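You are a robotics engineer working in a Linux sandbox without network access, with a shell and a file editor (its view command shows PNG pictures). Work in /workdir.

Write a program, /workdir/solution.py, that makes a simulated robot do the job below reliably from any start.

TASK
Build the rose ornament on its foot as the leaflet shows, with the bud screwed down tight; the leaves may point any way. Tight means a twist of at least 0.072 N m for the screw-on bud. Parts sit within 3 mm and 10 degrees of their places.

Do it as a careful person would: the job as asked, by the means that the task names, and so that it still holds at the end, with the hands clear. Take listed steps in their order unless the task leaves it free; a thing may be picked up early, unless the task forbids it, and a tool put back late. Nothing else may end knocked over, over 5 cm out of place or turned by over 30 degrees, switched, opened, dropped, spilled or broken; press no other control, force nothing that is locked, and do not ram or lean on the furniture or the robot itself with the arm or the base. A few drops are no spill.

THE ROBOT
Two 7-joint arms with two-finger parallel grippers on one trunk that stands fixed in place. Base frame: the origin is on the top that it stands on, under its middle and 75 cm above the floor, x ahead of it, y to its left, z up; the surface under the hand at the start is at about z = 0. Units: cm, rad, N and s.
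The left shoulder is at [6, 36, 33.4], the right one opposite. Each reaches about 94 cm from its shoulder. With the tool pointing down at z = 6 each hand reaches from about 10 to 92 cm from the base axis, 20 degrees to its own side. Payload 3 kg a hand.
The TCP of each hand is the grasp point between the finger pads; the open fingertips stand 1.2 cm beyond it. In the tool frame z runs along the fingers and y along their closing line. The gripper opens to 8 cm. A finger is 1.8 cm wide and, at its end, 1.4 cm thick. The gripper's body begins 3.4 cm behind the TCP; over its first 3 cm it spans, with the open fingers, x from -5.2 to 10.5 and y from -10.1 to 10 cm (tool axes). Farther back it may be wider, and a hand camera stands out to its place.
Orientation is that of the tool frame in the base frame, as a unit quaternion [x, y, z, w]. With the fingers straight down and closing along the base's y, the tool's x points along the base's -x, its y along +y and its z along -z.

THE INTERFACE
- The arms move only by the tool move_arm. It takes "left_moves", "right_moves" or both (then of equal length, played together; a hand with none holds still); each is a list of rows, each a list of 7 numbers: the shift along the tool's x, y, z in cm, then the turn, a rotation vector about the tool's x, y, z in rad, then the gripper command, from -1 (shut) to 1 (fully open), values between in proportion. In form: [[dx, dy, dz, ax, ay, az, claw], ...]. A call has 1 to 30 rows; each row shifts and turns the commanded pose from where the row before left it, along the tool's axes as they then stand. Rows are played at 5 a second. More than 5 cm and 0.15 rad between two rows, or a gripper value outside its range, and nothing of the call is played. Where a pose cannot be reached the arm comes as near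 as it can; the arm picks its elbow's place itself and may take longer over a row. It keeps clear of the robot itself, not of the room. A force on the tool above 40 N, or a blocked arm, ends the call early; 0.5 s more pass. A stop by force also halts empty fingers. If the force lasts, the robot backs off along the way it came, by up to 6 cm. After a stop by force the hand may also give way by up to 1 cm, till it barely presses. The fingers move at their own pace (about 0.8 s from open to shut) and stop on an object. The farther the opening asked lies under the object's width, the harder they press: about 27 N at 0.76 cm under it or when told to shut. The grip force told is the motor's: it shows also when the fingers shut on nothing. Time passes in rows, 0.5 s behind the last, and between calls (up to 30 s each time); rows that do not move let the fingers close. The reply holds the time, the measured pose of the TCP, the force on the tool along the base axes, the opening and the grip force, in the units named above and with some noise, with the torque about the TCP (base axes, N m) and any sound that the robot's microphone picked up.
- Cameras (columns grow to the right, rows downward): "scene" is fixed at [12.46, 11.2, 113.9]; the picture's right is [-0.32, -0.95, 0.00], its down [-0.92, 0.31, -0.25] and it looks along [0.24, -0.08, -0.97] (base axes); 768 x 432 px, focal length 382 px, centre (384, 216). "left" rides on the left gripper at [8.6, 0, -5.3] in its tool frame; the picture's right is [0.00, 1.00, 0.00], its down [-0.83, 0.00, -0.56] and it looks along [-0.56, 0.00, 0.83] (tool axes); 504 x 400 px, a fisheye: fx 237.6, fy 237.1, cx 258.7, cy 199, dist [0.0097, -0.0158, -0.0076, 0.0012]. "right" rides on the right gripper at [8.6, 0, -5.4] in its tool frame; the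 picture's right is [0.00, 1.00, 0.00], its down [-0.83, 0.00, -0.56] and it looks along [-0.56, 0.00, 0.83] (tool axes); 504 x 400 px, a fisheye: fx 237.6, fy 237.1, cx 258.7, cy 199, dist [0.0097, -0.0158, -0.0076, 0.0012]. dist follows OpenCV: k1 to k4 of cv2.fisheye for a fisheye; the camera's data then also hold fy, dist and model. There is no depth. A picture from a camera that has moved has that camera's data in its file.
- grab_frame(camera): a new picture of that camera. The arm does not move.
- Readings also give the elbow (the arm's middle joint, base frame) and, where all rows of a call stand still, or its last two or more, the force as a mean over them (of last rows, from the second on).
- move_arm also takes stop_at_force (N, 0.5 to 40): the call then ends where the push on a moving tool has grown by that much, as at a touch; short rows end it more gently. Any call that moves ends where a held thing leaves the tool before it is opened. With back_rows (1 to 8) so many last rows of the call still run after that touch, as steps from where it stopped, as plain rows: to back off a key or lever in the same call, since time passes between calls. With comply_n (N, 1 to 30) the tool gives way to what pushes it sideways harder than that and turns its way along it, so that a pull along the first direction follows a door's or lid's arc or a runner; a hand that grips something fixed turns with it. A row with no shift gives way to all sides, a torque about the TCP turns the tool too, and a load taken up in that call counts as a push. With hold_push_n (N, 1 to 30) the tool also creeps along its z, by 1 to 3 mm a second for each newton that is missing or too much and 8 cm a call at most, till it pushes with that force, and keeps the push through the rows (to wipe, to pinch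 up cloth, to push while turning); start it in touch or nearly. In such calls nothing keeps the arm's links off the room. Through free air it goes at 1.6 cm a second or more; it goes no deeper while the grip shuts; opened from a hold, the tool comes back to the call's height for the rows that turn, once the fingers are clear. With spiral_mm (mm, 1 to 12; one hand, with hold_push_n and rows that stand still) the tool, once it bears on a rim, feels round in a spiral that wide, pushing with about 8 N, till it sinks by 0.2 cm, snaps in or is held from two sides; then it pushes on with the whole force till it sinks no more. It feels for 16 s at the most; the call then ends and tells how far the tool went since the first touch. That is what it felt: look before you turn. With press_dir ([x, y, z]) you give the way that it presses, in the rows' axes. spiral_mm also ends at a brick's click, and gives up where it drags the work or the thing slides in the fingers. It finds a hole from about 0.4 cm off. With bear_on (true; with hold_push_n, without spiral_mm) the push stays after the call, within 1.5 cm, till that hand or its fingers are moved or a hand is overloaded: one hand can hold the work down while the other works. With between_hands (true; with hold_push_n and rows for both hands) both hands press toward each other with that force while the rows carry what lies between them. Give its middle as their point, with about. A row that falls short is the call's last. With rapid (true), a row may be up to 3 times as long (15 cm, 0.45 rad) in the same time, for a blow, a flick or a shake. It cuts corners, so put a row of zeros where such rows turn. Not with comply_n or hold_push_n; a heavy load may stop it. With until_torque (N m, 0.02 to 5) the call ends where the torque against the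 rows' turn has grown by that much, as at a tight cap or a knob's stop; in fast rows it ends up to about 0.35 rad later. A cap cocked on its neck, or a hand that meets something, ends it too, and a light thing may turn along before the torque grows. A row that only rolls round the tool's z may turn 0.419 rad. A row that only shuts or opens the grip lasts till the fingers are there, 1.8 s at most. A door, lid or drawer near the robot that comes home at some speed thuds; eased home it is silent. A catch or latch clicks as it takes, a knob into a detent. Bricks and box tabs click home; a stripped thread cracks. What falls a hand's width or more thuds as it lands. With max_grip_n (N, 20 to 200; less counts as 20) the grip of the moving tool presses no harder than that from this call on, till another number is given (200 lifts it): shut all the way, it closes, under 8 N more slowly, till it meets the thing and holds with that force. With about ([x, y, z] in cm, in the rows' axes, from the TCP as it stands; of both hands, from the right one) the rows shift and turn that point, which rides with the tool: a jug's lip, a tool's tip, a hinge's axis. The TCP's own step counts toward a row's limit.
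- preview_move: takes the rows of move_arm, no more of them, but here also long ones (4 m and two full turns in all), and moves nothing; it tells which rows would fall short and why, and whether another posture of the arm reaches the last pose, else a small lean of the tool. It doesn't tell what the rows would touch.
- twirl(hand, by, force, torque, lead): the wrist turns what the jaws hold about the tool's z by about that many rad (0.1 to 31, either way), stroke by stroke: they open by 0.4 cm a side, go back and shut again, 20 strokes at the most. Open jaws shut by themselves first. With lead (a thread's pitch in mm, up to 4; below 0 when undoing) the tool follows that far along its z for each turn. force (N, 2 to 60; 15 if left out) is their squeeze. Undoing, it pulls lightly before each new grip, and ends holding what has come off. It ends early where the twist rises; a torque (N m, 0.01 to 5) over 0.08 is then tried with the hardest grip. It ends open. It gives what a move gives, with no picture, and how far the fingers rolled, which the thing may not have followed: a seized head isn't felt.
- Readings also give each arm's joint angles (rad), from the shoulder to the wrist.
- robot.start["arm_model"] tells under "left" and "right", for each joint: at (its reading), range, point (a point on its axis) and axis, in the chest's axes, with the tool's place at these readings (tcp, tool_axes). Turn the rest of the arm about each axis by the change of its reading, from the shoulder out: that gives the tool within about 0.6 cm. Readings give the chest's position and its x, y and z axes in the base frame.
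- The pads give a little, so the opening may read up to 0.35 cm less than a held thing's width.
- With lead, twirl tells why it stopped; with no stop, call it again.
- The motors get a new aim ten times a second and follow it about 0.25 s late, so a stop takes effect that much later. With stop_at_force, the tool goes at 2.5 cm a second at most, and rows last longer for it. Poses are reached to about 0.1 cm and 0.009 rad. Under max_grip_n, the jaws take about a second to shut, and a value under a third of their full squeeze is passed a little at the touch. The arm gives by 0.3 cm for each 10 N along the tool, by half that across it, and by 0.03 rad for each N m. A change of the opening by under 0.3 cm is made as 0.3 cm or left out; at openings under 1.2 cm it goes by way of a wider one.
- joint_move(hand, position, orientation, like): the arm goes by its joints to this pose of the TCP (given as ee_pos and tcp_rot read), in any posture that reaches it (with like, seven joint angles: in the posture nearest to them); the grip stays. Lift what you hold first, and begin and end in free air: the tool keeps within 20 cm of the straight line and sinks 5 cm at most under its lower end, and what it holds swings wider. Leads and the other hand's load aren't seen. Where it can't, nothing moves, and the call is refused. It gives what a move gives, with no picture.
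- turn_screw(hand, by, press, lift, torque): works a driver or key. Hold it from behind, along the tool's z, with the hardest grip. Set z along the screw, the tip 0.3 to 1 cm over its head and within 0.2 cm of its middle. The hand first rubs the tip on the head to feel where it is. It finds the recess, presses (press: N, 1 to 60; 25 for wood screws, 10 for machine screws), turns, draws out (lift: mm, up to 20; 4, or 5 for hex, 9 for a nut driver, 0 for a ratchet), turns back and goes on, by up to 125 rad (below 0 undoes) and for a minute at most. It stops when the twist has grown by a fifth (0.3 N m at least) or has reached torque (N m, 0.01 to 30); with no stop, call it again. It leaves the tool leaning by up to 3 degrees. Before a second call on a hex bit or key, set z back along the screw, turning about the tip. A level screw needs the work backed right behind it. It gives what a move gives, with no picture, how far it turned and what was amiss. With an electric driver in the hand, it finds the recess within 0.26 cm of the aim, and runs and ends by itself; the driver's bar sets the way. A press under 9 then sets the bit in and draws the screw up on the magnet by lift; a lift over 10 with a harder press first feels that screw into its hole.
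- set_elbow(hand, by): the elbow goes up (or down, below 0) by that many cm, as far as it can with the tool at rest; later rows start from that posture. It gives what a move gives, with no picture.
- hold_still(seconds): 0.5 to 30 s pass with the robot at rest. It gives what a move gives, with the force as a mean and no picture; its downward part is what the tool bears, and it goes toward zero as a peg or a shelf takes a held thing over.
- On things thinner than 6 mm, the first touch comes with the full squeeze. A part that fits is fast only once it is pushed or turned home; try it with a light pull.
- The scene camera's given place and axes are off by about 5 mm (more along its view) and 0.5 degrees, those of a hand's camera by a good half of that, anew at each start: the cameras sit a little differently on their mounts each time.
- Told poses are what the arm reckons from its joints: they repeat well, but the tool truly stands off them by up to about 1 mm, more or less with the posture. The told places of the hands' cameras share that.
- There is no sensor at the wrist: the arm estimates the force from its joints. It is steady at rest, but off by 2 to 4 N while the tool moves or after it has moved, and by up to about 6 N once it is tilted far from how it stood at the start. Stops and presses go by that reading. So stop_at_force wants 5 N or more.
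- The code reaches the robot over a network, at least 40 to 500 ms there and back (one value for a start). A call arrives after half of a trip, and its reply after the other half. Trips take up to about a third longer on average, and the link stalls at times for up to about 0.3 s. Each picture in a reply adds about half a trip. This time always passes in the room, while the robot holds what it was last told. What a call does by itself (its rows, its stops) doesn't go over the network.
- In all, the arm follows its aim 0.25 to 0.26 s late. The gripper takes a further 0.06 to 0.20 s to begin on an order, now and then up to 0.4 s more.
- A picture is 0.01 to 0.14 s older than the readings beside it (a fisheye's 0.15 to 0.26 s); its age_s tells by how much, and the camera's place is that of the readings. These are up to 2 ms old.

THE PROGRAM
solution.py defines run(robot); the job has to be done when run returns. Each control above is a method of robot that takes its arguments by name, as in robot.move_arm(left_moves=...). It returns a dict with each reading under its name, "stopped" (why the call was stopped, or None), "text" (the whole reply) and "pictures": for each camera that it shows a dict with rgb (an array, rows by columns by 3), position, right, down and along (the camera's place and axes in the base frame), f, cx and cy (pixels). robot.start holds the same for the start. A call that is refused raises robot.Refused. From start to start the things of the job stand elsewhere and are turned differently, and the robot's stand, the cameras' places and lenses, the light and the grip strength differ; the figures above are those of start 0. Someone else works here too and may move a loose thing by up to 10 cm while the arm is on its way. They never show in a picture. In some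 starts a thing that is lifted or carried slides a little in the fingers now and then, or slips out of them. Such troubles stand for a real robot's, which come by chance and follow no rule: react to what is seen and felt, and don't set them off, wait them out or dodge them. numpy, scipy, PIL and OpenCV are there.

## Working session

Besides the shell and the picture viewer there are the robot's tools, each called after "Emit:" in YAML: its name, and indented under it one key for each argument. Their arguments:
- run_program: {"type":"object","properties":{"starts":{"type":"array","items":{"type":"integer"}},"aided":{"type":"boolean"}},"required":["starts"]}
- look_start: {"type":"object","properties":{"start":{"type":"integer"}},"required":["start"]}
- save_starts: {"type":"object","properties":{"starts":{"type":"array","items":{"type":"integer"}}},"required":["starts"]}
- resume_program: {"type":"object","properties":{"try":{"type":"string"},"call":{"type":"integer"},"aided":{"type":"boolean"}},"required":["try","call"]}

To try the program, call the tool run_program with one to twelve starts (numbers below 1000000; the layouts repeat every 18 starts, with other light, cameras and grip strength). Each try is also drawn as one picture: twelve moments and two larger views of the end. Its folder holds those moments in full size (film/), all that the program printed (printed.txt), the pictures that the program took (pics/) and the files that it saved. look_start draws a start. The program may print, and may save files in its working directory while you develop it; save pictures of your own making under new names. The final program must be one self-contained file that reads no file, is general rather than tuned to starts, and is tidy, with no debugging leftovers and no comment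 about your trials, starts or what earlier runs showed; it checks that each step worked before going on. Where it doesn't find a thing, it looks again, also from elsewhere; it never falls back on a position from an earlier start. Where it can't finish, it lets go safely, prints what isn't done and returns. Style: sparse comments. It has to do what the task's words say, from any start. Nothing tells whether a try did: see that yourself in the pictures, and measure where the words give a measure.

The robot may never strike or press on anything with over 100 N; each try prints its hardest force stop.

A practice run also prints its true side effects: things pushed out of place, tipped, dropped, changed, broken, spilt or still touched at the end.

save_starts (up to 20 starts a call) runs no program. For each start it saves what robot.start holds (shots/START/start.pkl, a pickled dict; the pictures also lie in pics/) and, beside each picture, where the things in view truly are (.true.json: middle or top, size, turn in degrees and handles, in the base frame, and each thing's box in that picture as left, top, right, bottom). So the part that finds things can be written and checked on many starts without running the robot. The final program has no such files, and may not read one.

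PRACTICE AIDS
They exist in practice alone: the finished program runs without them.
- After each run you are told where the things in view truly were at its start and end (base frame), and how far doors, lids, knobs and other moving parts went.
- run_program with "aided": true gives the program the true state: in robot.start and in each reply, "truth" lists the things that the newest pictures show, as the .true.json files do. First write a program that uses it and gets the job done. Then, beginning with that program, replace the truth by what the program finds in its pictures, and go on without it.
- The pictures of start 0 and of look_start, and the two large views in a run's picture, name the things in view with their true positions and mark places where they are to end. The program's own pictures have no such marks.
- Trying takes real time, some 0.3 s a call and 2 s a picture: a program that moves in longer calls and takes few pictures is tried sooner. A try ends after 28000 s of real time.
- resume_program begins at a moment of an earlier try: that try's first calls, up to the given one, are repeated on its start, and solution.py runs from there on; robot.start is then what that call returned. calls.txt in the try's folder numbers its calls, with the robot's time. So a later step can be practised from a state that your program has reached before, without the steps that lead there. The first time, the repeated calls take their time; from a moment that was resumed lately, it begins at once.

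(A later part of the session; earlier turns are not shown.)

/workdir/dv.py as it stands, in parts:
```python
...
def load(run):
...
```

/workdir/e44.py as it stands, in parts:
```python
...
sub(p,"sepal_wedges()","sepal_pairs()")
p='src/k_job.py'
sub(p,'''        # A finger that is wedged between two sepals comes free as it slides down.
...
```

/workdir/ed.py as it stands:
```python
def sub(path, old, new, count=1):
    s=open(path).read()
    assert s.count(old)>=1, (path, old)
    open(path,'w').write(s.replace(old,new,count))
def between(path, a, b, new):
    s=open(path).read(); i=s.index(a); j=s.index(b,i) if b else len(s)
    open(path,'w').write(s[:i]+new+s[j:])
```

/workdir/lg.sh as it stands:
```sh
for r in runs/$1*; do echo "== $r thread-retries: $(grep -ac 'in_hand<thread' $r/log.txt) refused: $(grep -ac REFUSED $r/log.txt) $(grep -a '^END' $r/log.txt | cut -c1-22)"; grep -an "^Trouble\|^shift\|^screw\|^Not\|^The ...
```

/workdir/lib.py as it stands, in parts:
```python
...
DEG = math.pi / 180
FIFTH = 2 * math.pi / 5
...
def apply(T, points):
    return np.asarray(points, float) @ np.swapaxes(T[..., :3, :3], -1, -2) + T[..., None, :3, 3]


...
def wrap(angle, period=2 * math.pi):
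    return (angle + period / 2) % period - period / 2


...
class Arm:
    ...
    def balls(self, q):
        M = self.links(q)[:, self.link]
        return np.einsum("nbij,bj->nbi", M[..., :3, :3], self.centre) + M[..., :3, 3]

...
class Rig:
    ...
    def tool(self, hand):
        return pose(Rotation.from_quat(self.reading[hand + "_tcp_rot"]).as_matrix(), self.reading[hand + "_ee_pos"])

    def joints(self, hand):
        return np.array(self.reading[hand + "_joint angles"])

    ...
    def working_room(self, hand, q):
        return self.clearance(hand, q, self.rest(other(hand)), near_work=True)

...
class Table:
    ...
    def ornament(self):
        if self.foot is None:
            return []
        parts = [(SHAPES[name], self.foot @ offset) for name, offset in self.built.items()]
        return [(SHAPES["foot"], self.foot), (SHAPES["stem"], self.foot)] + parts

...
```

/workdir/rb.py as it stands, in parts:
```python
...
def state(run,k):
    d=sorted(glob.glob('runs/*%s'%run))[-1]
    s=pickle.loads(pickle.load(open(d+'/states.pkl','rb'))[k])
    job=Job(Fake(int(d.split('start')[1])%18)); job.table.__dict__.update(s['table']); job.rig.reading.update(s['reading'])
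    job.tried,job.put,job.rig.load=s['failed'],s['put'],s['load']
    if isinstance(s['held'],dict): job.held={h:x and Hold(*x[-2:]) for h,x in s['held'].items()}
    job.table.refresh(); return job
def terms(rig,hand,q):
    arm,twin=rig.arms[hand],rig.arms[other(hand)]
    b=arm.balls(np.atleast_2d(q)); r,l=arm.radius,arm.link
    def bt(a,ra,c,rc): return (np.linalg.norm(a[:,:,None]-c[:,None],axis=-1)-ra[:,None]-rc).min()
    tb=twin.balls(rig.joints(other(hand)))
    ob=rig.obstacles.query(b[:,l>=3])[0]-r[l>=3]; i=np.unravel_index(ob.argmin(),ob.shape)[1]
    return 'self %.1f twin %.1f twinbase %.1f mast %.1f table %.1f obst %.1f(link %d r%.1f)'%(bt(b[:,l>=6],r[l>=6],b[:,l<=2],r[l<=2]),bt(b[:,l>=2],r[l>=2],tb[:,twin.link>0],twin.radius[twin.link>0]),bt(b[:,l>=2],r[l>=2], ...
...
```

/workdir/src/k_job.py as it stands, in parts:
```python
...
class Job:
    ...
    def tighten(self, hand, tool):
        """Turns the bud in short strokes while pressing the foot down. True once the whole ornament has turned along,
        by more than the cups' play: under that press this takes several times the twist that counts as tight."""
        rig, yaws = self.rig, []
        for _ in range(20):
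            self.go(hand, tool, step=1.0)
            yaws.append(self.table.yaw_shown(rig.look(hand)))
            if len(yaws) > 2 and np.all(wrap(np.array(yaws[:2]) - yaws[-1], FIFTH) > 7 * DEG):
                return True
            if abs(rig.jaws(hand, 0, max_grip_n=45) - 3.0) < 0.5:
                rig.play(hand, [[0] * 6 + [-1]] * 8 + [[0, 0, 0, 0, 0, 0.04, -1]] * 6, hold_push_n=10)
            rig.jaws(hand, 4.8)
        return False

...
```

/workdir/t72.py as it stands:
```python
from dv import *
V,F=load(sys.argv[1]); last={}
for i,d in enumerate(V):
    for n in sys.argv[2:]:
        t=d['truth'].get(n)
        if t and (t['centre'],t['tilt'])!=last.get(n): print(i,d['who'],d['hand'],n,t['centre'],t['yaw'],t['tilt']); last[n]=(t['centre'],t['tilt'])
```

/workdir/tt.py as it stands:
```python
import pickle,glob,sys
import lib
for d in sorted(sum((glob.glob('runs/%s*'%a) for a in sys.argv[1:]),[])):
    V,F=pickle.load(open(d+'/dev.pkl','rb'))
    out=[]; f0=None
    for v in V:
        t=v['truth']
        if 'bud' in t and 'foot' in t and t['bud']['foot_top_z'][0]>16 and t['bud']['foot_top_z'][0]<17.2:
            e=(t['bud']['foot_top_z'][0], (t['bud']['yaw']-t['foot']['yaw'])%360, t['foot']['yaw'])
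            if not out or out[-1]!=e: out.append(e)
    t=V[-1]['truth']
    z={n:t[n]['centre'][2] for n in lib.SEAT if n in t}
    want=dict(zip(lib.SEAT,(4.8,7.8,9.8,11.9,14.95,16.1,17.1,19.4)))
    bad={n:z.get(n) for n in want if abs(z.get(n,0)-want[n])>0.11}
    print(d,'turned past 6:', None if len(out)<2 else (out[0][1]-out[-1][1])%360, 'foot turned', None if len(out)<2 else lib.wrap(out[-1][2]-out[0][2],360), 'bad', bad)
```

```bash
cd /workdir; ./lg.sh 045; python3 tt.py 045; for d in runs/045*; do echo $d; grep -a "twirl\|YAW" $d/log.txt | cut -c1-170; done
```

```text
== runs/045_start145 thread-retries: 0 refused: 0 END t=1406 cpu 219 {'f
7:shift ['bud']  t=0 call 54 cpu 17
55:shift ['short sleeve']  t=0 call 211 cpu 54
186:shift ['bud']  t=0 call 462 cpu 161
206:screw []  t=0 call 522 cpu 192
241:The rose is built and its bud is tight.
== runs/045_start146 thread-retries: 0 refused: 0 END t=1029 cpu 96 {'fo
7:shift ['bud']  t=0 call 54 cpu 18
115:screw []  t=0 call 368 cpu 72
146:The rose is built and its bud is tight.
== runs/045_start147 thread-retries: 0 refused: 0 END t=1193 cpu 145 {'f
136:Trouble: the leaf collar is not in its place
169:Trouble: the sepal star has been moved
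205:Trouble: the medium cup does not sit in the hand as it should
288:screw []  t=0 call 518 cpu 115
322:The rose is built and its bud is tight.
== runs/045_start148 thread-retries: 0 refused: 0 END t=1116 cpu 96 {'fo
6:Trouble: the foot is not where it was seen
114:screw []  t=0 call 378 cpu 71
146:The rose is built and its bud is tight.
runs/045_start145 turned past 6: 41.0 foot turned -6.0 bad {}
runs/045_start146 turned past 6: 12.0 foot turned -7.0 bad {}
runs/045_start147 turned past 6: 44.0 foot turned -9.0 bad {}
runs/045_start148 turned past 6: 26.0 foot turned -15.0 bad {}
runs/045_start145
  call 529 twirl screw<step<run<run [23.76 -1.78 21.71] F[0.6, 0.0, -1.1] M[0.08, 0.15, -0.02] w4.73  ['fingers rolled: 11.851']
  call 530 twirl screw<step<run<run [23.7  -1.78 21.5 ] F[-0.7, 0.4, -0.6] M[-0.04, -0.14, 0.02] w4.73  ['fingers rolled: 7.33']
  call 531 twirl screw<step<run<run [23.73 -1.79 21.22] F[-0.9, -0.8, -0.4] M[0.18, -0.23, -0.09] w4.73  ['fingers rolled: 10.402']
  call 532 twirl screw<step<run<run [23.77 -1.81 21.09] F[0.1, -0.7, -0.1] M[0.19, 0.02, -0.23] w4.71  ['fingers rolled: 6.912']
  YAW -3.8 true foot -4.0 cup -3.0 rel 178.0 scores [0.72 0.72 0.72 0.71 0.71 0.61 0.51 0.51 0.49 0.49 0.48 0.45] cpu 2.3
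  YAW -3.8 true foot -4.0 cup -3.0 rel 164.0 scores [0.73 0.72 0.72 0.72 0.72 0.56 0.5  0.5  0.5  0.49 0.49 0.48] cpu 2.3
  YAW -3.8 true foot -4.0 cup -3.0 rel 150.0 scores [0.73 0.72 0.72 0.72 0.72 0.57 0.52 0.51 0.5  0.49 0.47 0.46] cpu 2.3
  YAW -4.0 true foot -4.0 cup -4.0 rel 137.0 scores [0.74 0.74 0.74 0.73 0.71 0.59 0.53 0.48 0.48 0.45 0.45 0.44] cpu 2.2
  YAW -4.6 true foot -4.0 cup -4.0 rel 123.0 scores [0.72 0.72 0.71 0.71 0.71 0.59 0.52 0.51 0.5  0.48 0.45 0.44] cpu 2.2
  YAW -5.7 true foot -4.0 cup -5.0 rel 110.0 scores [0.74 0.73 0.73 0.73 0.72 0.67 0.51 0.5  0.47 0.47 0.44 0.44] cpu 2.3
  YAW -5.7 true foot -4.0 cup -5.0 rel 96.0 scores [0.75 0.75 0.75 0.74 0.74 0.71 0.51 0.5  0.49 0.48 0.46 0.44] cpu 2.3
  YAW -5.7 true foot -4.0 cup -5.0 rel 83.0 scores [0.73 0.73 0.73 0.73 0.72 0.68 0.53 0.51 0.51 0.5  0.48 0.44] cpu 2.3
  YAW -8.6 true foot -6.0 cup -8.0 rel 72.0 scores [0.74 0.74 0.74 0.74 0.74 0.58 0.58 0.52 0.51 0.51 0.47 0.47] cpu 2.2
  YAW -11.1 true foot -9.0 cup -10.0 rel 62.0 scores [0.75 0.74 0.74 0.74 0.74 0.51 0.51 0.5  0.49 0.49 0.48 0.44] cpu 2.0
runs/045_start146
  call 375 twirl screw<step<run<run [21.58  0.03 21.59] F[0.6, 0.0, -0.5] M[0.06, 0.23, 0.06] w4.75  ['fingers rolled: 7.261']
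  call 376 twirl screw<step<run<run [21.46 -0.03 21.29] F[-0.1, 1.2, 0.5] M[0.04, 0.21, 0.03] w4.72  ['fingers rolled: 13.998']
  call 377 twirl screw<step<run<run [21.42  0.02 20.98] F[2.0, 0.2, -0.7] M[0.1, 0.39, 0.03] w4.72  ['fingers rolled: 11.519']
  call 378 twirl screw<step<run<run [21.47  0.04 20.82] F[-1.0, -0.6, -0.3] M[0.07, 0.09, -0.14] w4.75  ['fingers rolled: 3.718']
  YAW 25.1 true foot 27.0 cup 27.0 rel 189.0 scores [0.72 0.72 0.71 0.71 0.71 0.51 0.46 0.46 0.44 0.44 0.43 0.42] cpu 1.7
  YAW 25.0 true foot 27.0 cup 27.0 rel 176.0 scores [0.7  0.69 0.69 0.69 0.69 0.5  0.47 0.47 0.46 0.42 0.4  0.38] cpu 2.3
  YAW 24.6 true foot 26.0 cup 26.0 rel 163.0 scores [0.69 0.69 0.69 0.69 0.6  0.49 0.48 0.47 0.47 0.46 0.45 0.43] cpu 2.5
  YAW 24.3 true foot 26.0 cup 26.0 rel 150.0 scores [0.7  0.7  0.7  0.68 0.58 0.49 0.49 0.48 0.47 0.47 0.47 0.42] cpu 2.2
  YAW 23.6 true foot 26.0 cup 25.0 rel 136.0 scores [0.72 0.71 0.71 0.71 0.63 0.5  0.49 0.49 0.48 0.47 0.46 0.46] cpu 2.2
  YAW 22.5 true foot 25.0 cup 24.0 rel 124.0 scores [0.72 0.71 0.71 0.71 0.52 0.5  0.49 0.48 0.48 0.47 0.44 0.39] cpu 1.6
  YAW 21.6 true foot 25.0 cup 23.0 rel 110.0 scores [0.72 0.72 0.72 0.7  0.55 0.51 0.49 0.49 0.48 0.44 0.43 0.41] cpu 2.1
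  YAW 17.8 true foot 21.0 cup 19.0 rel 101.0 scores [0.71 0.71 0.71 0.62 0.54 0.47 0.45 0.44 0.42 0.4  0.4  0.39] cpu 2.4
runs/045_start147
  call 525 twirl screw<step<run<run [30.04 -0.07 21.44] F[-0.4, -1.2, -0.1] M[0.19, 0.13, 0.08] w4.77  ['fingers rolled: 13.998']
  call 526 twirl screw<step<run<run [30.1  -0.18 21.11] F[-0.2, -0.2, 0.2] M[-0.01, 0.14, 0.11] w4.74  ['fingers rolled: 13.998']
  call 527 twirl screw<step<run<run [30.09 -0.16 20.84] F[0.1, -1.2, 0.4] M[0.04, -0.14, 0.11] w4.74  ['fingers rolled: 8.5']
  YAW -32.9 true foot -31.0 cup -31.0 rel 230.0 scores [0.7  0.69 0.69 0.69 0.68 0.55 0.52 0.46 0.44 0.44 0.42 0.42] cpu 1.7
  YAW -32.9 true foot -31.0 cup -31.0 rel 216.0 scores [0.69 0.69 0.68 0.68 0.68 0.55 0.48 0.48 0.46 0.45 0.45 0.44] cpu 2.2
  YAW -33.0 true foot -31.0 cup -31.0 rel 202.0 scores [0.7  0.7  0.7  0.7  0.67 0.58 0.48 0.47 0.44 0.42 0.4  0.4 ] cpu 2.4
  YAW -33.5 true foot -31.0 cup -32.0 rel 189.0 scores [0.69 0.69 0.69 0.69 0.56 0.56 0.47 0.47 0.47 0.43 0.43 0.41] cpu 2.4
  YAW -34.3 true foot -31.0 cup -33.0 rel 175.0 scores [0.69 0.69 0.68 0.68 0.66 0.58 0.48 0.46 0.44 0.43 0.41 0.41] cpu 2.4
  YAW -34.5 true foot -31.0 cup -33.0 rel 162.0 scores [0.69 0.69 0.69 0.68 0.63 0.55 0.5  0.47 0.46 0.43 0.42 0.41] cpu 2.3
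  YAW -35.3 true foot -32.0 cup -34.0 rel 149.0 scores [0.71 0.71 0.71 0.7  0.62 0.53 0.49 0.46 0.45 0.44 0.43 0.42] cpu 2.3
  YAW -35.6 true foot -32.0 cup -34.0 rel 136.0 scores [0.72 0.72 0.71 0.71 0.71 0.52 0.5  0.48 0.48 0.45 0.45 0.45] cpu 2.4
  YAW 34.0 true foot -34.0 cup -36.0 rel 130.0 scores [0.71 0.7  0.7  0.7  0.7  0.54 0.47 0.47 0.45 0.45 0.45 0.42] cpu 2.3
  YAW 30.2 true foot 34.0 cup 32.0 rel 122.0 scores [0.74 0.74 0.74 0.74 0.74 0.55 0.52 0.48 0.46 0.45 0.42 0.4 ] cpu 2.4
runs/045_start148
  call 385 twirl screw<step<run<run [29.87  4.27 21.73] F[1.2, 0.8, 1.2] M[-0.09, 0.26, -0.08] w4.59  ['fingers rolled: 13.998']
  call 386 twirl screw<step<run<run [29.86  4.28 21.47] F[0.2, 0.3, 1.1] M[-0.06, 0.04, 0.01] w4.59  ['fingers rolled: 13.998']
  call 387 twirl screw<step<run<run [29.93  4.26 21.29] F[0.3, 1.2, 0.4] M[-0.06, 0.2, 0.01] w4.59  ['fingers rolled: 8.5']
  YAW -19.2 true foot -19.0 cup -19.0 rel 235.0 scores [0.73 0.73 0.73 0.73 0.73 0.51 0.51 0.48 0.48 0.46 0.46 0.43] cpu 2.0
  YAW -19.3 true foot -19.0 cup -19.0 rel 222.0 scores [0.74 0.74 0.74 0.73 0.73 0.5  0.5  0.49 0.48 0.48 0.48 0.45] cpu 2.1
  YAW -19.1 true foot -19.0 cup -19.0 rel 208.0 scores [0.74 0.73 0.73 0.73 0.57 0.56 0.51 0.49 0.46 0.46 0.45 0.45] cpu 2.3
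  YAW -19.9 true foot -20.0 cup -20.0 rel 195.0 scores [0.74 0.74 0.74 0.73 0.59 0.53 0.51 0.51 0.5  0.47 0.45 0.45] cpu 2.1
  YAW -20.9 true foot -20.0 cup -21.0 rel 181.0 scores [0.74 0.74 0.74 0.74 0.67 0.54 0.54 0.51 0.5  0.48 0.44 0.4 ] cpu 1.7
  YAW -21.5 true foot -20.0 cup -21.0 rel 167.0 scores [0.76 0.75 0.75 0.74 0.61 0.54 0.52 0.52 0.52 0.47 0.43 0.41] cpu 2.3
  YAW -22.5 true foot -21.0 cup -22.0 rel 155.0 scores [0.76 0.76 0.75 0.75 0.55 0.53 0.52 0.5  0.46 0.46 0.43 0.39] cpu 2.4
  YAW -25.7 true foot -24.0 cup -25.0 rel 144.0 scores [0.77 0.77 0.77 0.77 0.77 0.51 0.5  0.49 0.47 0.47 0.45 0.45] cpu 2.2
  YAW -35.0 true foot -34.0 cup -35.0 rel 141.0 scores [0.77 0.77 0.77 0.77 0.72 0.48 0.48 0.48 0.47 0.46 0.44 0.44] cpu 2.3
```

```bash
cd /workdir && cat > /tmp/e.py <<'EOF'
import sys; sys.path.insert(0,'/workdir')
from ed import *
K='src/k_job.py'
sub(K,'''            if len(yaws) > 2 and np.all(wrap(np.array(yaws[:2]) - yaws[-1], FIFTH) > 7 * DEG):
''','''            turned = wrap(np.array(yaws) - yaws[-1], FIFTH) / DEG
            if len(yaws) > 2 and turned[:2].min() > 7 and turned[-2] > 2:
''')
EOF
python3 /tmp/e.py; sed -n '18,215p' runs/045_start147/log.txt | grep -av "fit_ornament\|on_stem<add leaf\|<genexpr>" | cut -c1-170 | head -90; python3 t72.py 045_start147 'foot' 'sepal star' 'medium cup' | cut -c1-200 | head -50
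```

```text
   fit#10 best_rest<inspect leaf collar v[17, 18] 0.42 moved 0.50/29.6 err [ 0.05 -0.18  0.33] tilt 56/79
   fit#11 best_rest<inspect leaf collar v[17, 18] 0.16 moved 0.19/0.4 err [ 0.18 -0.34 -0.41] tilt 180/79
take leaf collar: left kind (1, -1, 0) sweep 0.0/0.00 lift [0.  0.  9.7] q [ 0.94  0.4  -0.    1.98 -0.07  0.95 -1.75]
   fit#12 confirm<grip leaf collar v[19] 0.77 moved 0.03/0.1 err [ 0.02 -0.02  0.1 ] tilt 79/79
  call 94 move_arm play<jaws<grip<take [40.33 -8.95  1.99] F[0.2, -0.5, 0.9] M[-0.02, 0.1, 0.09] w0.59  []
thread ['left', 'leaf collar']  t=173 call 103 cpu 31
Trouble: the leaf collar is not in its place
recover []  t=0 call 119 cpu 36
survey []  t=206 call 120 cpu 36
add ['leaf collar']  t=0 call 164 cpu 53
add ['short sleeve']  t=0 call 168 cpu 54
   fit#136 best_rest<inspect short sleeve v[37, 38] 0.92 moved 0.23/10.0 err [-0.04 -0.04 -0.07] tilt 0/0
   fit#137 best_rest<inspect short sleeve v[37, 38] 0.55 moved 0.67/28.4 err [ 0.03 -0.01  0.13] tilt 74/0
   fit#138 best_rest<inspect short sleeve v[37, 38] 0.34 moved 0.65/9.8 err [ 0.21 -0.14 -0.54] tilt 96/0
   fit#139 best_rest<inspect short sleeve v[37, 38] 0.36 moved 0.52/12.5 err [ 0.01 -0.06 -0.21] tilt 96/0
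   fit#140 best_rest<inspect short sleeve v[37, 38] 0.58 moved 0.59/15.5 err [-0.05 -0.04 -0.02] tilt 100/0
take short sleeve: left kind (2.0, 0) sweep 0.0/0.00 lift [ 3.28  8.38 10.1 ] q [ 1.16  0.42  0.    1.94 -0.    0.78 -1.18]
   fit#141 confirm<grip short sleeve v[39] 0.91 moved 0.02/0.0 err [-0.06 -0.05 -0.07] tilt 0/0
  call 187 move_arm play<jaws<grip<take [ 27.44 -29.42   2.89] F[1.2, 0.3, 1.5] M[-0.15, -0.05, -0.04] w2.26  []
thread ['left', 'short sleeve']  t=332 call 196 cpu 58
   fit#144 on_stem<add short sleeve v[42] 0.81 moved 0.09/1.0 err [-0.07 -0.05  0.02] tilt 0/0
add ['sepal star']  t=0 call 203 cpu 59
   fit#145 best_rest<inspect sepal star v[43, 44] 0.90 moved 0.31/0.5 err [ 0.03  0.05 -0.01] tilt 0/0 dyaw -1
   fit#146 best_rest<inspect sepal star v[43, 44] 0.71 moved 0.32/0.6 err [0.02 0.06 0.66] tilt 179/0 dyaw -0
take sepal star: right kind (1, 0) sweep 0.0/0.00 lift [ 6.34 -6.39 10.1 ] q [ 1.17  0.23  0.    2.26 -0.    0.65 -1.51]
   fit#147 confirm<grip sepal star v[45] 0.08 moved 0.05/1.3 err [-2.05 -4.71 -0.01] tilt 0/0 dyaw -6
Trouble: the sepal star has been moved
recover []  t=0 call 217 cpu 62
survey []  t=374 call 219 cpu 62
add ['sepal star']  t=0 call 257 cpu 72
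   fit#153 best_rest<inspect sepal star v[55, 56] 0.85 moved 0.32/0.4 err [ 0.12  0.02 -0.01] tilt 0/0 dyaw -1
   fit#154 best_rest<inspect sepal star v[55, 56] 0.68 moved 0.40/2.9 err [0.11 0.03 0.64] tilt 179/0 dyaw -1
take sepal star: right kind (-1, 0) sweep 0.0/0.00 lift [ 7.61 -4.81 10.1 ] q [ 1.08  0.38  0.    2.03 -0.    0.73 -1.03]
   fit#155 confirm<grip sepal star v[57] 0.86 moved 0.14/0.1 err [ 0.1   0.15 -0.01] tilt 0/0 dyaw -1
  call 273 move_arm play<jaws<grip<take [26.55 21.85  2.51] F[0.3, -0.3, 3.5] M[-0.1, -0.01, 0.2] w4.62  []
thread ['right', 'sepal star']  t=477 call 281 cpu 75
   fit#158 on_stem<add sepal star v[60] 0.87 moved 0.04/1.1 err [0.1  0.03 0.03] tilt 0/0 dyaw -1
add ['large cup']  t=0 call 288 cpu 76
   fit#159 best_rest<inspect large cup v[61, 62] 0.85 moved 0.31/24.1 err [ 0.01 -0.02  0.15] tilt 1/0 dyaw -0
   fit#160 best_rest<inspect large cup v[61, 62] 0.86 moved 0.26/0.3 err [ 0.01 -0.01 -0.02] tilt 0/0 dyaw -0
   fit#161 best_rest<inspect large cup v[61, 62] 0.85 moved 0.31/23.9 err [ 0.01 -0.02  0.14] tilt 1/0 dyaw -0
take large cup: left kind (1, 0) sweep 0.0/0.00 lift [ 0.   0.  10.1] q [-0.29 -0.24 -0.    2.73  0.08  1.2  -1.47]
   fit#162 confirm<grip large cup v[63] 0.69 moved 0.05/0.6 err [-0.02  0.03 -0.  ] tilt 0/0 dyaw -1
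  call 308 move_arm play<jaws<grip<take [30.9  41.73  5.28] F[0.3, 0.5, 0.9] M[-0.07, -0.07, -0.08] w0.44  []
thread ['left', 'large cup']  t=542 call 319 cpu 80
   fit#165 on_stem<add large cup v[66] 0.87 moved 0.02/1.5 err [0.   0.02 0.1 ] tilt 0/0 dyaw -1
add ['medium cup']  t=0 call 327 cpu 81
   fit#166 best_rest<inspect medium cup v[67, 68] 0.90 moved 0.04/24.0 err [-0.2  -0.01  0.08] tilt 19/18 dyaw 1
   fit#167 best_rest<inspect medium cup v[67, 68] 0.89 moved 0.28/0.3 err [-0.2  -0.01  0.09] tilt 19/18 dyaw 1
   fit#168 best_rest<inspect medium cup v[67, 68] 0.89 moved 0.56/24.0 err [-0.2  -0.01  0.09] tilt 19/18 dyaw 1
take medium cup: left kind (-1, 0) sweep 0.0/0.00 lift [ 0.    0.   20.85] q [ 1.09  0.34  0.    1.75  0.18  0.85 -1.26]
   fit#169 confirm<grip medium cup v[69] 0.89 moved 0.02/0.2 err [-0.21 -0.03  0.09] tilt 19/18 dyaw 1
  call 345 move_arm play<jaws<grip<take [ 35.97 -26.29   5.86] F[1.6, 0.7, 4.0] M[-0.29, 0.11, -0.24] w0.44  []
Trouble: the medium cup does not sit in the hand as it should
recover []  t=0 call 352 cpu 85
  call 356 move_arm play<line<feel<set_down [ 36.02 -26.3    5.7 ] F[0.4, 0.9, 1.3] M[-0.18, 0.06, 0.09] w0.0 stopped in row 9 (left hand): the held thing left the tool; 
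survey []  t=616 call 358 cpu 85
0 survey<run<run left foot [21.9, 1.0, 8.7] -95.0 0
0 survey<run<run left sepal star [22.5, 18.9, 1.7] -80.0 0
0 survey<run<run left medium cup [38.6, -29.2, 2.6] 86.0 18
22 glance<on_stem<add left foot [30.0, -0.1, 8.7] -101.0 0
45 grip<take<add right sepal star [24.7, 23.8, 1.7] -76.0 0
58 take<add<step right sepal star [32.4, 19.0, 13.3] -75.0 0
59 sight<put_on<add right sepal star [30.0, -0.5, 26.3] -30.0 0
60 glance<on_stem<add right sepal star [29.8, -0.4, 11.9] -29.0 0
70 take<add<step left medium cup [38.7, -28.8, 25.0] 88.0 20
71 sight<put_on<add left medium cup [29.6, -1.7, 25.5] -178.0 15
72 survey<run<run left medium cup [41.0, -35.6, 2.2] -43.0 0
86 take<add<step left medium cup [41.0, -35.4, 14.7] -41.0 1
87 sight<put_on<add left medium cup [31.2, -1.1, 26.9] 115.0 2
88 glance<on_stem<add left medium cup [30.2, 0.0, 16.1] 112.0 0
101 glance<on_stem<add right medium cup [30.1, 0.0, 16.1] 112.0 0
103 tighten<screw<step right foot [30.1, -0.2, 8.7] -103.0 0
103 tighten<screw<step right sepal star [29.8, -0.5, 11.9] -31.0 0
103 tighten<screw<step right medium cup [30.2, -0.1, 16.1] 110.0 0
106 tighten<screw<step right foot [30.0, -0.1, 8.7] -103.0 0
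106 tighten<screw<step right sepal star [29.8, -0.4, 11.9] -32.0 0
108 tighten<screw<step right medium cup [30.1, -0.1, 16.1] 108.0 0
109 tighten<screw<step right foot [30.0, -0.2, 8.7] -104.0 0
109 tighten<screw<step right sepal star [29.7, -0.5, 11.9] -33.0 0
111 tighten<screw<step right foot [29.9, -0.2, 8.7] -106.0 0
111 tighten<screw<step right sepal star [29.6, -0.5, 11.9] -36.0 0
111 tighten<screw<step right medium cup [30.0, -0.1, 16.1] 105.0 0
112 tighten<screw<step right foot [30.0, -0.1, 8.7] -110.0 0
112 tighten<screw<step right sepal star [29.7, -0.3, 11.9] -40.0 0
112 tighten<screw<step right medium cup [30.1, 0.0, 16.1] 101.0 0
```

```bash
cd /workdir && sed -n 100,120p runs/045_start147/calls.txt | cut -c1-200; ls runs/045_start147/film; python3 - <<'EOF'
import pickle, numpy as np, lib
np.set_printoptions(precision=1,suppress=True)
V,F=pickle.load(open('runs/045_start147/dev.pkl','rb'))
for i in range(19,25):
    v=V[i]; print(i,v['who'],v['hand'],v['view']['tool'][:3,3],v['view']['tool'][:3,2],v['truth']['foot']['centre'],v['truth']['leaf collar']['centre'])
EOF
sed -n '100,150p' runs/043_start134/log.txt | cut -c1-200 | grep -av "fit_orn" | head -40; python3 t72.py 043_start134 'bud' | cut -c1-150
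```

```text
100 170.1 s joint_move
101 171.2 s hold_still
102 171.3 s grab_frame
103 172.9 s move_arm
104 174.1 s move_arm
105 180.5 s move_arm
106 181.7 s move_arm
107 183.6 s move_arm
108 186.3 s joint_move
109 188.2 s joint_move
110 189.2 s hold_still
111 189.3 s grab_frame
112 192.6 s joint_move
113 193.7 s hold_still
114 193.7 s grab_frame
115 197.5 s joint_move
116 200.4 s joint_move
117 201.3 s joint_move
118 202.4 s hold_still
119 202.5 s grab_frame
120 206.3 s hold_still
00_0s.png
01_34s.png
02_88s.png
03_137s.png
04_194s.png
05_288s.png
06_362s.png
07_501s.png
08_693s.png
09_854s.png
10_1070s.png
11_1193s.png
19 grip<take<add left [40.5 -9.6  5.3] [-0.1  0.2 -1. ] [21.9, 1.0, 8.7] [36.4, -11.0, 1.4]
20 take<add<step left [40.3 -8.9 13.2] [-0.1  0.2 -1. ] [21.9, 1.0, 8.7] [36.2, -11.0, 12.6]
21 sight<put_on<add left [28.1 -0.2 23.1] [-0.6  0.8 -0. ] [21.9, 1.0, 8.7] [24.1, -2.4, 22.4]
22 glance<on_stem<add left [25.8 -5.9 20.6] [-0.1  0.2 -1. ] [30.0, -0.1, 8.7] [30.0, -0.2, 7.8]
23 glance<on_stem<add left [27.8  6.  20.7] [-0.2 -0.2 -1. ] [30.0, -0.1, 8.7] [30.0, -0.2, 7.8]
24 glance<on_stem<add left [17.2  2.6 18. ] [ 0.2 -0.1 -1. ] [30.0, -0.1, 8.7] [30.0, -0.2, 7.8]
  call 307 move_arm play<line<feel<grip [ 29.03 -24.13   8.2 ] F[-0.5, 1.7, 0.6] M[-0.19, 0.08, -0.13] w4.97 stopped in row 10 (left hand): the arm was blocked (forearm on something outside); the comm
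  call 308 move_arm play<line<feel<grip [ 29.02 -24.37   8.  ] F[-0.4, 0.9, 0.7] M[-0.15, 0.14, -0.07] w4.97 stopped in row 4 (left hand): the arm was blocked (forearm on something outside); the comma
Trouble: something is in the way to the bud
recover []  t=531 call 308 cpu 54
survey []  t=534 call 310 cpu 54
add ['bud']  t=0 call 355 cpu 76
   fit#104 best_rest<inspect bud v[66, 67] 0.85 moved 0.29/8.2 err [ 0.11 -0.17 -0.15] tilt 92/89
   fit#105 inspect<add bud v[66, 67] 0.82 moved 0.06/0.4 err [-0.04 -0.02 -0.14] tilt 88/89
shift ['bud']  t=0 call 368 cpu 79
plan_shift ['bud']  t=0 call 368 cpu 79
  -> left (3.2, 90) rest [44.27 32.19  1.62] axis [-0.72 -0.69 -0.  ]
take bud: left kind (3.2, 90) sweep 0.0/0.00 lift [0.   0.   8.77] q [1.17 0.62 0.   1.66 0.02 0.9  0.35]
   fit#106 confirm<grip bud v[68] 0.69 moved 0.08/0.5 err [ 0.02 -0.02 -0.14] tilt 88/89
  call 376 move_arm play<jaws<grip<take [ 32.2  -26.13   2.43] F[-0.1, 0.2, 1.6] M[-0.09, 0.02, 0.0] w3.04  []
0 survey<run<run left bud [33.4, -25.1, 2.5] -64.0 89
20 take<add<step left bud [32.3, -26.1, 2.5] -135.0 89
69 take<shift<add left bud [32.3, -26.2, 12.7] -133.0 89
70 shift<add<step left bud [42.1, 30.1, 15.0] -46.0 91
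71 glance<inspect<add right bud [40.8, 31.4, 1.6] 127.0 89
86 take<add<step right bud [40.8, 31.4, 12.6] 127.0 89
87 sight<put_on<add right bud [31.7, 0.9, 28.1] 84.0 2
88 thread<put_on<add right bud [30.4, -2.4, 20.9] 84.0 0
89 glance<on_stem<add right bud [30.4, -2.3, 20.1] 83.0 0
91 glance<measure_foot<screw right bud [30.4, -2.3, 19.4] -133.0 0
```

```bash
cd /workdir && sed -n '93,101p' runs/043_start134/log.txt | cut -c1-330; cat rb.py | sed -n 20,50p; sed -n 300,310p runs/043_start134/calls.txt
```

```text
thread ['left', 'small cup']  t=485 call 284 cpu 51
   fit#63 fit_ornament<foot_shift foot v[52] 0.61 moved 0.07/0.0 err [-0.07  0.1  -0.  ] tilt 0/0 dyaw -1
   fit#64 on_stem<add small cup v[52] 0.66 moved 0.03/1.1 err [-0.08  0.05  0.03] tilt 1/0 dyaw 0
add ['bud']  t=0 call 292 cpu 52
   fit#65 best_rest<inspect bud v[53, 54] 0.83 moved 1.39/2.9 err [ 0.1  -0.21 -0.12] tilt 93/89
   fit#66 inspect<add bud v[53, 54] 0.82 moved 0.06/0.4 err [-0.04 -0.06 -0.12] tilt 88/89
take bud: left kind (4.6, -45) sweep 0.0/0.00 lift [ 0.    0.   20.92] q [ 1.14  0.2  -0.    2.16 -1.29  0.23 -1.61]
  call 307 move_arm play<line<feel<grip [ 29.03 -24.13   8.2 ] F[-0.5, 1.7, 0.6] M[-0.19, 0.08, -0.13] w4.97 stopped in row 10 (left hand): the arm was blocked (forearm on something outside); the commanded pose is now t []
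  call 308 move_arm play<line<feel<grip [ 29.02 -24.37   8.  ] F[-0.4, 0.9, 0.7] M[-0.15, 0.14, -0.07] w4.97 stopped in row 4 (left hand): the arm was blocked (forearm on something outside); the commanded pose is now th []
    s=Survey([V[i]['view'] for i in g])
    t.loose=s.find([n for n in SEAT if n not in t.built],t.ornament(),[])
    c=s.clutter(t.points()[::3]); bases=np.array([a.shoulder[:2] for a in job.rig.arms.values()])
    t.clutter=c[np.linalg.norm(c[:,None,:2]-bases,axis=-1).min(1)>11]; t.uneven=s.uneven()
    for h in HANDS: job.rig.reading[h+'_joint angles']=list(job.rig.rest(h,0))
    t.refresh()
    return job,V,F,len(groups)
def topmap(job,path='m0.png',extra=()):
    t=job.table; im=np.full((90*6,160*6,3),255,np.uint8)
    def px(p): return (int((80-p[1])*6),int((84-p[0])*6))
    for p in t.uneven: cv2.circle(im,px(p),2,(220,220,160),-1)
    for p in t.clutter[np.argsort(t.clutter[:,2])]: cv2.circle(im,px(p),3,(int(200-p[2]*6),)*3,-1)
    for p in t.points(): cv2.circle(im,px(p),1,(255,0,0),-1)
    for p in extra: cv2.circle(im,px(p),6,(0,0,255),2)
    Image.fromarray(im).save(path)

def state(run,k):
    d=sorted(glob.glob('runs/*%s'%run))[-1]
    s=pickle.loads(pickle.load(open(d+'/states.pkl','rb'))[k])
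    job=Job(Fake(int(d.split('start')[1])%18)); job.table.__dict__.update(s['table']); job.rig.reading.update(s['reading'])
    job.tried,job.put,job.rig.load=s['failed'],s['put'],s['load']
    if isinstance(s['held'],dict): job.held={h:x and Hold(*x[-2:]) for h,x in s['held'].items()}
    job.table.refresh(); return job
def terms(rig,hand,q):
    arm,twin=rig.arms[hand],rig.arms[other(hand)]
    b=arm.balls(np.atleast_2d(q)); r,l=arm.radius,arm.link
    def bt(a,ra,c,rc): return (np.linalg.norm(a[:,:,None]-c[:,None],axis=-1)-ra[:,None]-rc).min()
    tb=twin.balls(rig.joints(other(hand)))
    ob=rig.obstacles.query(b[:,l>=3])[0]-r[l>=3]; i=np.unravel_index(ob.argmin(),ob.shape)[1]
    return 'self %.1f twin %.1f twinbase %.1f mast %.1f table %.1f obst %.1f(link %d r%.1f)'%(bt(b[:,l>=6],r[l>=6],b[:,l<=2],r[l<=2]),bt(b[:,l>=2],r[l>=2],tb[:,twin.link>0],twin.radius[twin.link>0]),bt(b[:,l>=2],r[l>=2],tb[:,twin.link==0],twin.radius[twin.link==0]),bt(b[:,l>=2],r[l>=2],MAST[None],np.full(len(MAST),5.)),(b[:,l>=3,2]-r[l>=3]).min(),ob.min(),l[l>=3][i],r[l>=3][i])
def why(job,name,T):
300 512.5 s joint_move
301 513.6 s hold_still
302 513.6 s grab_frame
303 517.1 s joint_move
304 519.3 s joint_move
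305 520.5 s move_arm
306 527.1 s move_arm
307 529.5 s move_arm
308 530.8 s move_arm
309 531.9 s hold_still
310 533.9 s move_arm
```

```bash
cd /workdir && cat > t90.py <<'EOF'
from rb import *
job=state('043_start134',1); rig=job.rig
q=rig.joints('left'); arm=rig.arms['left']
print(q, rig.tool('left'), rig.reading['left_elbow'], rig.joints('right'))
print(terms(rig,'left',q), rig.working_room('left',q[None]))
b=arm.balls(q[None])[0]
orn=cKDTree(np.concatenate([apply(T,s.cloud) for s,T in job.table.ornament()]))
for c,r,l in zip(b,arm.radius,arm.link):
    if l>=3:
        d,i=orn.query(c); d2,j=rig.obstacles.query(c)
        print(l,c.round(1),r,'orn %.1f'%(d-r),orn.data[i].round(1),'any %.1f'%(d2-r), rig.obstacles.data[j].round(1))
EOF
OMP_NUM_THREADS=1 python3 t90.py; ls runs/043_start134/film
```

```text
[ 1.11  0.61  0.06  1.94 -2.09  0.3  -0.79] [[  0.51  -0.72   0.47  29.02]
 [ -0.52  -0.69  -0.51 -24.37]
 [  0.69   0.01  -0.72   8.  ]
 [  0.     0.     0.     1.  ]] [16.59, 13.4, 54.5] [ 0.01 -0.7  -0.01  1.8  -0.    1.4  -1.31]
self 33.0 twin 9.3 twinbase 3.5 mast 15.1 table 6.4 obst 3.0(link 7 r2.2) [5.05]
3 [11.6 11.3 54.7] 6.5 orn 34.4 [28.2 -0.2 19. ] any 18.9 [ 2.   1.  33.5]
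3 [16.6 13.5 54.5] 6.5 orn 33.2 [28.2 -0.2 19. ] any 21.9 [ 3.   0.  33.5]
3 [21.7 15.7 54.3] 6.5 orn 32.6 [28.5  0.  19. ] any 25.4 [ 4.  -1.  33.5]
4 [20.5  4.4 54.5] 6.2 orn 30.4 [28.4 -0.2 19.1] any 21.0 [ 5.  -3.  33.5]
4 [21.7  1.3 49.6] 6.2 orn 25.0 [28.4 -0.2 19.1] any 17.4 [ 5.  -3.  33.5]
4 [22.9 -1.8 44.6] 6.2 orn 19.8 [27.8 -3.4 19.1] any 14.8 [ 5.  -3.  33.5]
5 [ 23.1 -10.1  42.6] 4.5 orn 20.3 [27.9 -3.6 19.1] any 16.6 [ 5.  -4.  33.5]
5 [ 24.  -15.8  38. ] 4.5 orn 17.9 [28.4 -6.1 18.3] any 17.9 [28.4 -6.1 18.3]
5 [ 26.2 -16.6  29.3] 5.5 orn 9.9 [28.3 -6.3 18.1] any 9.9 [28.3 -6.3 18.1]
5 [ 25.5 -20.4  31.6] 5.6 orn 14.0 [29.9 -8.  17.1] any 14.0 [29.9 -8.  17.1]
6 [ 26.9 -12.8  27.1] 5.5 orn 5.7 [28.3 -6.3 18.1] any 5.7 [28.3 -6.3 18.1]
7 [ 17.2 -11.7  26. ] 5.2 orn 8.4 [25.1 -5.2 17. ] any 8.4 [25.1 -5.2 17. ]
7 [ 20.1 -14.7  21.6] 5.2 orn 6.2 [25.7 -6.1 16.9] any 6.2 [25.7 -6.1 16.9]
7 [ 22.9 -17.7  17.3] 5.2 orn 6.5 [28.7 -7.6 16.5] any 6.5 [28.7 -7.6 16.5]
7 [ 30.8 -16.   12.9] 4.0 orn 4.7 [30.9 -8.3 17. ] any 4.7 [30.9 -8.3 17. ]
7 [ 27.5 -19.1  13. ] 4.0 orn 7.8 [29.9 -8.2 16.9] any 6.8 [ 30.4 -24.    3.8]
7 [ 23.9 -22.5  13. ] 4.0 orn 12.0 [29.1 -7.8 16.6] any 7.3 [ 30.  -24.4   3.7]
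7 [ 20.6 -25.6  13.1] 4.0 orn 16.0 [28.7 -7.6 16.5] any 9.2 [ 29.7 -24.7   3.5]
7 [ 30.5 -25.7  18.2] 2.8 orn 14.7 [30.9 -8.3 17. ] any 11.4 [ 31.6 -25.6   4. ]
7 [ 27.  -22.1  16.8] 2.5 orn 11.7 [29.9 -8.2 16.9] any 11.1 [ 30.4 -24.    3.8]
7 [ 31.4 -21.1   8.6] 2.2 orn 11.7 [34.4 -7.5  8.4] any 3.4 [ 30.8 -23.7   3.6]
7 [ 28.5 -23.8   8.7] 2.2 orn 15.1 [34.4 -7.5  8.4] any 3.0 [ 30.  -24.4   3.7]
7 [ 25.6 -26.6   8.7] 2.2 orn 18.4 [29.9 -8.2 16.9] any 4.6 [ 29.7 -24.7   3.5]
00_0s.png
01_34s.png
02_75s.png
03_120s.png
04_177s.png
05_256s.png
06_324s.png
07_450s.png
08_624s.png
09_832s.png
10_964s.png
11_1113s.png
```

```bash
cd /workdir && cat > solution.py <<'EOF'
def run(robot):
    print(robot.start['text'])
    r = robot.grab_frame(camera='scene')
    r = robot.move_arm(left_moves=[[0,0,0.3,0,0,0,0.25]]*6, stop_at_force=6)
    print(r['text'])
EOF
OMP_NUM_THREADS=1 python3 - <<'EOF'
from rb import *
job=state('043_start134',1); a=job.rig.arms['left']; print(a.low,a.high)
EOF
grep -ah "blocked" runs/*/log.txt | cut -c1-200 | head
```

```text
[-2.86 -1.73 -2.86  0.1  -2.86 -0.58 -3.65] [2.86 1.73 2.86 3.04 2.86 3.12 2.08]
  call 477 joint_move swing<reach<glance<inspect [ 30.16 -25.75   6.98] F[2.7, 0.8, -2.9] M[-0.62, 0.19, -0.64] w7.99 stopped (right hand): the arm was blocked (forearm on something outside); the comm
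Trouble: the right arm was stopped: stopped (right hand): the arm was blocked (forearm on something outside); the commanded pose is now the measured one
  call 494 joint_move swing<reach<glance<inspect [ 44.47 -28.24  10.98] F[-3.0, 0.3, -2.9] M[-0.5, -0.14, 0.52] w1.42 stopped (right hand): the arm was blocked (forearm on something outside); the comm
Trouble: the right arm was stopped: stopped (right hand): the arm was blocked (forearm on something outside); the commanded pose is now the measured one
  call 303 move_arm play<line<feel<take [ 29.13 -23.91   8.2 ] F[-0.6, 4.0, 0.9] M[-0.43, 0.23, -0.3] w5.06 stopped in row 9 (left hand): the arm was blocked (forearm on something outside); the comman
  call 304 move_arm play<line<feel<take [ 29.14 -24.3    7.88] F[-4.7, 3.2, 2.0] M[-0.23, -0.14, -0.1] w5.06 stopped in row 5 (left hand): the arm was blocked (forearm on something outside); the comma
  call 307 move_arm play<line<feel<grip [ 29.03 -24.13   8.2 ] F[-0.5, 1.7, 0.6] M[-0.19, 0.08, -0.13] w4.97 stopped in row 10 (left hand): the arm was blocked (forearm on something outside); the comm
  call 308 move_arm play<line<feel<grip [ 29.02 -24.37   8.  ] F[-0.4, 0.9, 0.7] M[-0.15, 0.14, -0.07] w4.97 stopped in row 4 (left hand): the arm was blocked (forearm on something outside); the comma
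```

Emit:
resume_program:
  try: "043_start134"
  call: 307
  aided: true

```text
start 134: the program ran to its end; ended at 531 s after 2 calls; force stops 0; side effects: rose small is still touched; rose medium is still touched; picture: runs/046_start134/film.png
truly, at the start (base frame, cm): ornament foot middle [30.4, -2.3, 8.7], turned 43.0 degrees; long stem sleeve middle [22.9, 38.0, 2.9], turned 131.0 degrees; leaf collar middle [26.2, -15.4, 1.9], turned 18.0 degrees; short stem sleeve middle [20.0, -25.7, 2.2], turned 38.0 degrees; sepal star middle [20.7, 20.7, 1.7], turned -99.0 degrees; large petal cup middle [34.4, 39.3, 3.2], turned -159.0 degrees; medium petal cup middle [34.8, -36.9, 3.1], turned -138.0 degrees; small petal cup middle [32.6, 14.9, 2.5], turned -2.0 degrees; screw-on bud middle [33.4, -25.1, 2.5], turned -64.0 degrees; glue nozzle middle [48.0, -34.5, 16.9], turned to 120.0 degrees (shut 0.0, open 120.0); glue bottle collar middle [48.0, -34.5, 15.0], turned -128.0 degrees; bird house ornament middle [50.9, -60.7, 13.8], turned -144.0 degrees; orange middle [67.4, -59.1, 16.4], turned -90.0 degrees; leaflet middle [66.8, 18.0, 13.3], turned -90.0 degrees; oval sign middle [50.0, -59.5, 9.1], turned -144.0 degrees; orange middle [64.7, -52.6, 10.6], turned -41.0 degrees
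truly, at the end (base frame, cm): ornament foot middle [30.4, -2.4, 8.8], turned 43.0 degrees; long stem sleeve middle [30.4, -2.3, 4.8], turned -138.0 degrees; leaf collar middle [30.4, -2.3, 7.8], turned -51.0 degrees; short stem sleeve middle [30.4, -2.4, 9.9], turned 48.0 degrees; sepal star middle [30.2, -2.7, 11.9], turned -29.0 degrees; large petal cup middle [30.2, -2.6, 15.0], turned 116.0 degrees; medium petal cup middle [30.5, -2.5, 16.1], turned 118.0 degrees; small petal cup middle [30.0, -3.1, 17.4], turned 45.0 degrees; screw-on bud middle [32.3, -26.1, 2.5], turned -135.0 degrees; parts board middle [26.0, -26.9, 0.5], turned -91.0 degrees; glue bottle middle [48.0, -34.5, 7.8], turned -128.0 degrees; glue bottle collar middle [48.0, -34.5, 15.0], turned -128.0 degrees; glue nozzle middle [48.0, -34.5, 16.9], turned to 120.0 degrees (shut 0.0, open 120.0); paper bud middle [52.0, -16.9, 0.4], its own corners [[50.4, -15.8, 0.5], [50.2, -17.2, 0.5], [53.5, -17.5, 0.2], [53.6, -17.1, 0.2]], 100% lying open; one-petal cone middle [54.1, -10.0, 0.6], its own corners [[52.4, -8.9, 1.3], [52.3, -11.1, 1.1], [55.7, -10.3, 0.2], [55.7, -9.9, 0.2]], 84% lying open; wide two-petal cone middle [49.6, -3.6, 1.1], its own corners [[46.6, -2.8, 2.3], [48.6, -6.3, 0.1], [49.7, -7.0, 1.5], [51.4, -2.1, 0.4]], 47% lying open
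truly, parts that move: glue nozzle turns from 0 (shut) to 120 (open) degrees: 120 at the start, 120 to 120 on the way, 120 at the end; thirty second key slides from 0 (shut) to 2 (open) mm: -0 at the start, -0 to -0 on the way, -0 at the end; sixty second key slides from 0 (shut) to 2 (open) mm: -0 at the start, -0 to -0 on the way, -0 at the end
clock: 529.5
left_ee_pos: [29.03, -24.14, 8.2]
left_tcp_rot: [0.855, -0.363, 0.338, 0.15]
left_wrist_force: [-0.5, 1.7, 0.6]
left_moment: [-0.19, 0.08, -0.13]
left_grip_width: 4.97
left_gripper_force: 0.0
left_joint angles: [1.114, 0.604, 0.056, 1.95, -2.077, 0.293, -0.799]
left_elbow: [16.49, 13.59, 54.69]
right_ee_pos: [41.9, -35.96, 76.33]
right_tcp_rot: [-0.579, 0.752, -0.192, 0.251]
right_wrist_force: [1.3, 2.3, -0.2]
right_moment: [-0.18, 0.17, -0.21]
right_grip_width: 6.23
right_gripper_force: 0.2
right_joint angles: [0.009, -0.7, -0.005, 1.801, -0.002, 1.398, -1.307]
right_elbow: [-8.0, -36.2, 62.9]
left joints allow a turn about the tool's z of: [4.014, -3.665]
the left forearm leant on something, up to 46 N
chest position: [-0.01, 0.01, 33.41]
chest axes: [[1.0, 0.0, 0.0001], [0.0, 1.0, 0.0], [-0.0001, 0.0, 1.0]]
hardest press of base, trunk or arm so far: 41 N
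stops so far: 1
stopped in row 10 (left hand): the arm was blocked (forearm on something outside); the commanded pose is now the measured one
clock: 531.1
left_ee_pos: [29.48, -25.04, 8.22]
left_tcp_rot: [0.853, -0.361, 0.343, 0.155]
left_wrist_force: [0.1, -0.2, 1.2]
left_moment: [0.13, 0.25, -0.04]
left_grip_width: 4.97
left_gripper_force: 0.2
left_joint angles: [1.108, 0.625, 0.059, 1.918, -2.084, 0.295, -0.796]
left_elbow: [16.8, 13.31, 54.2]
right_ee_pos: [41.89, -35.96, 76.34]
right_tcp_rot: [-0.579, 0.752, -0.192, 0.251]
right_wrist_force: [1.2, 2.4, -0.1]
right_moment: [-0.18, 0.18, -0.22]
right_grip_width: 6.23
right_gripper_force: 0.0
right_joint angles: [0.009, -0.7, -0.005, 1.801, -0.002, 1.398, -1.307]
right_elbow: [-8.1, -36.19, 62.89]
left joints allow a turn about the tool's z of: [4.014, -3.665]
the left forearm leant on something, up to 46 N
chest position: [-0.01, 0.01, 33.41]
chest axes: [[1.0, 0.0, 0.0002], [0.0, 1.0, -0.0001], [-0.0002, 0.0001, 1.0]]
hardest press of base, trunk or arm so far: 41 N
stops so far: 2
stopped in row 5 (left hand): the arm was blocked (forearm on something outside); the commanded pose is now the measured one
```

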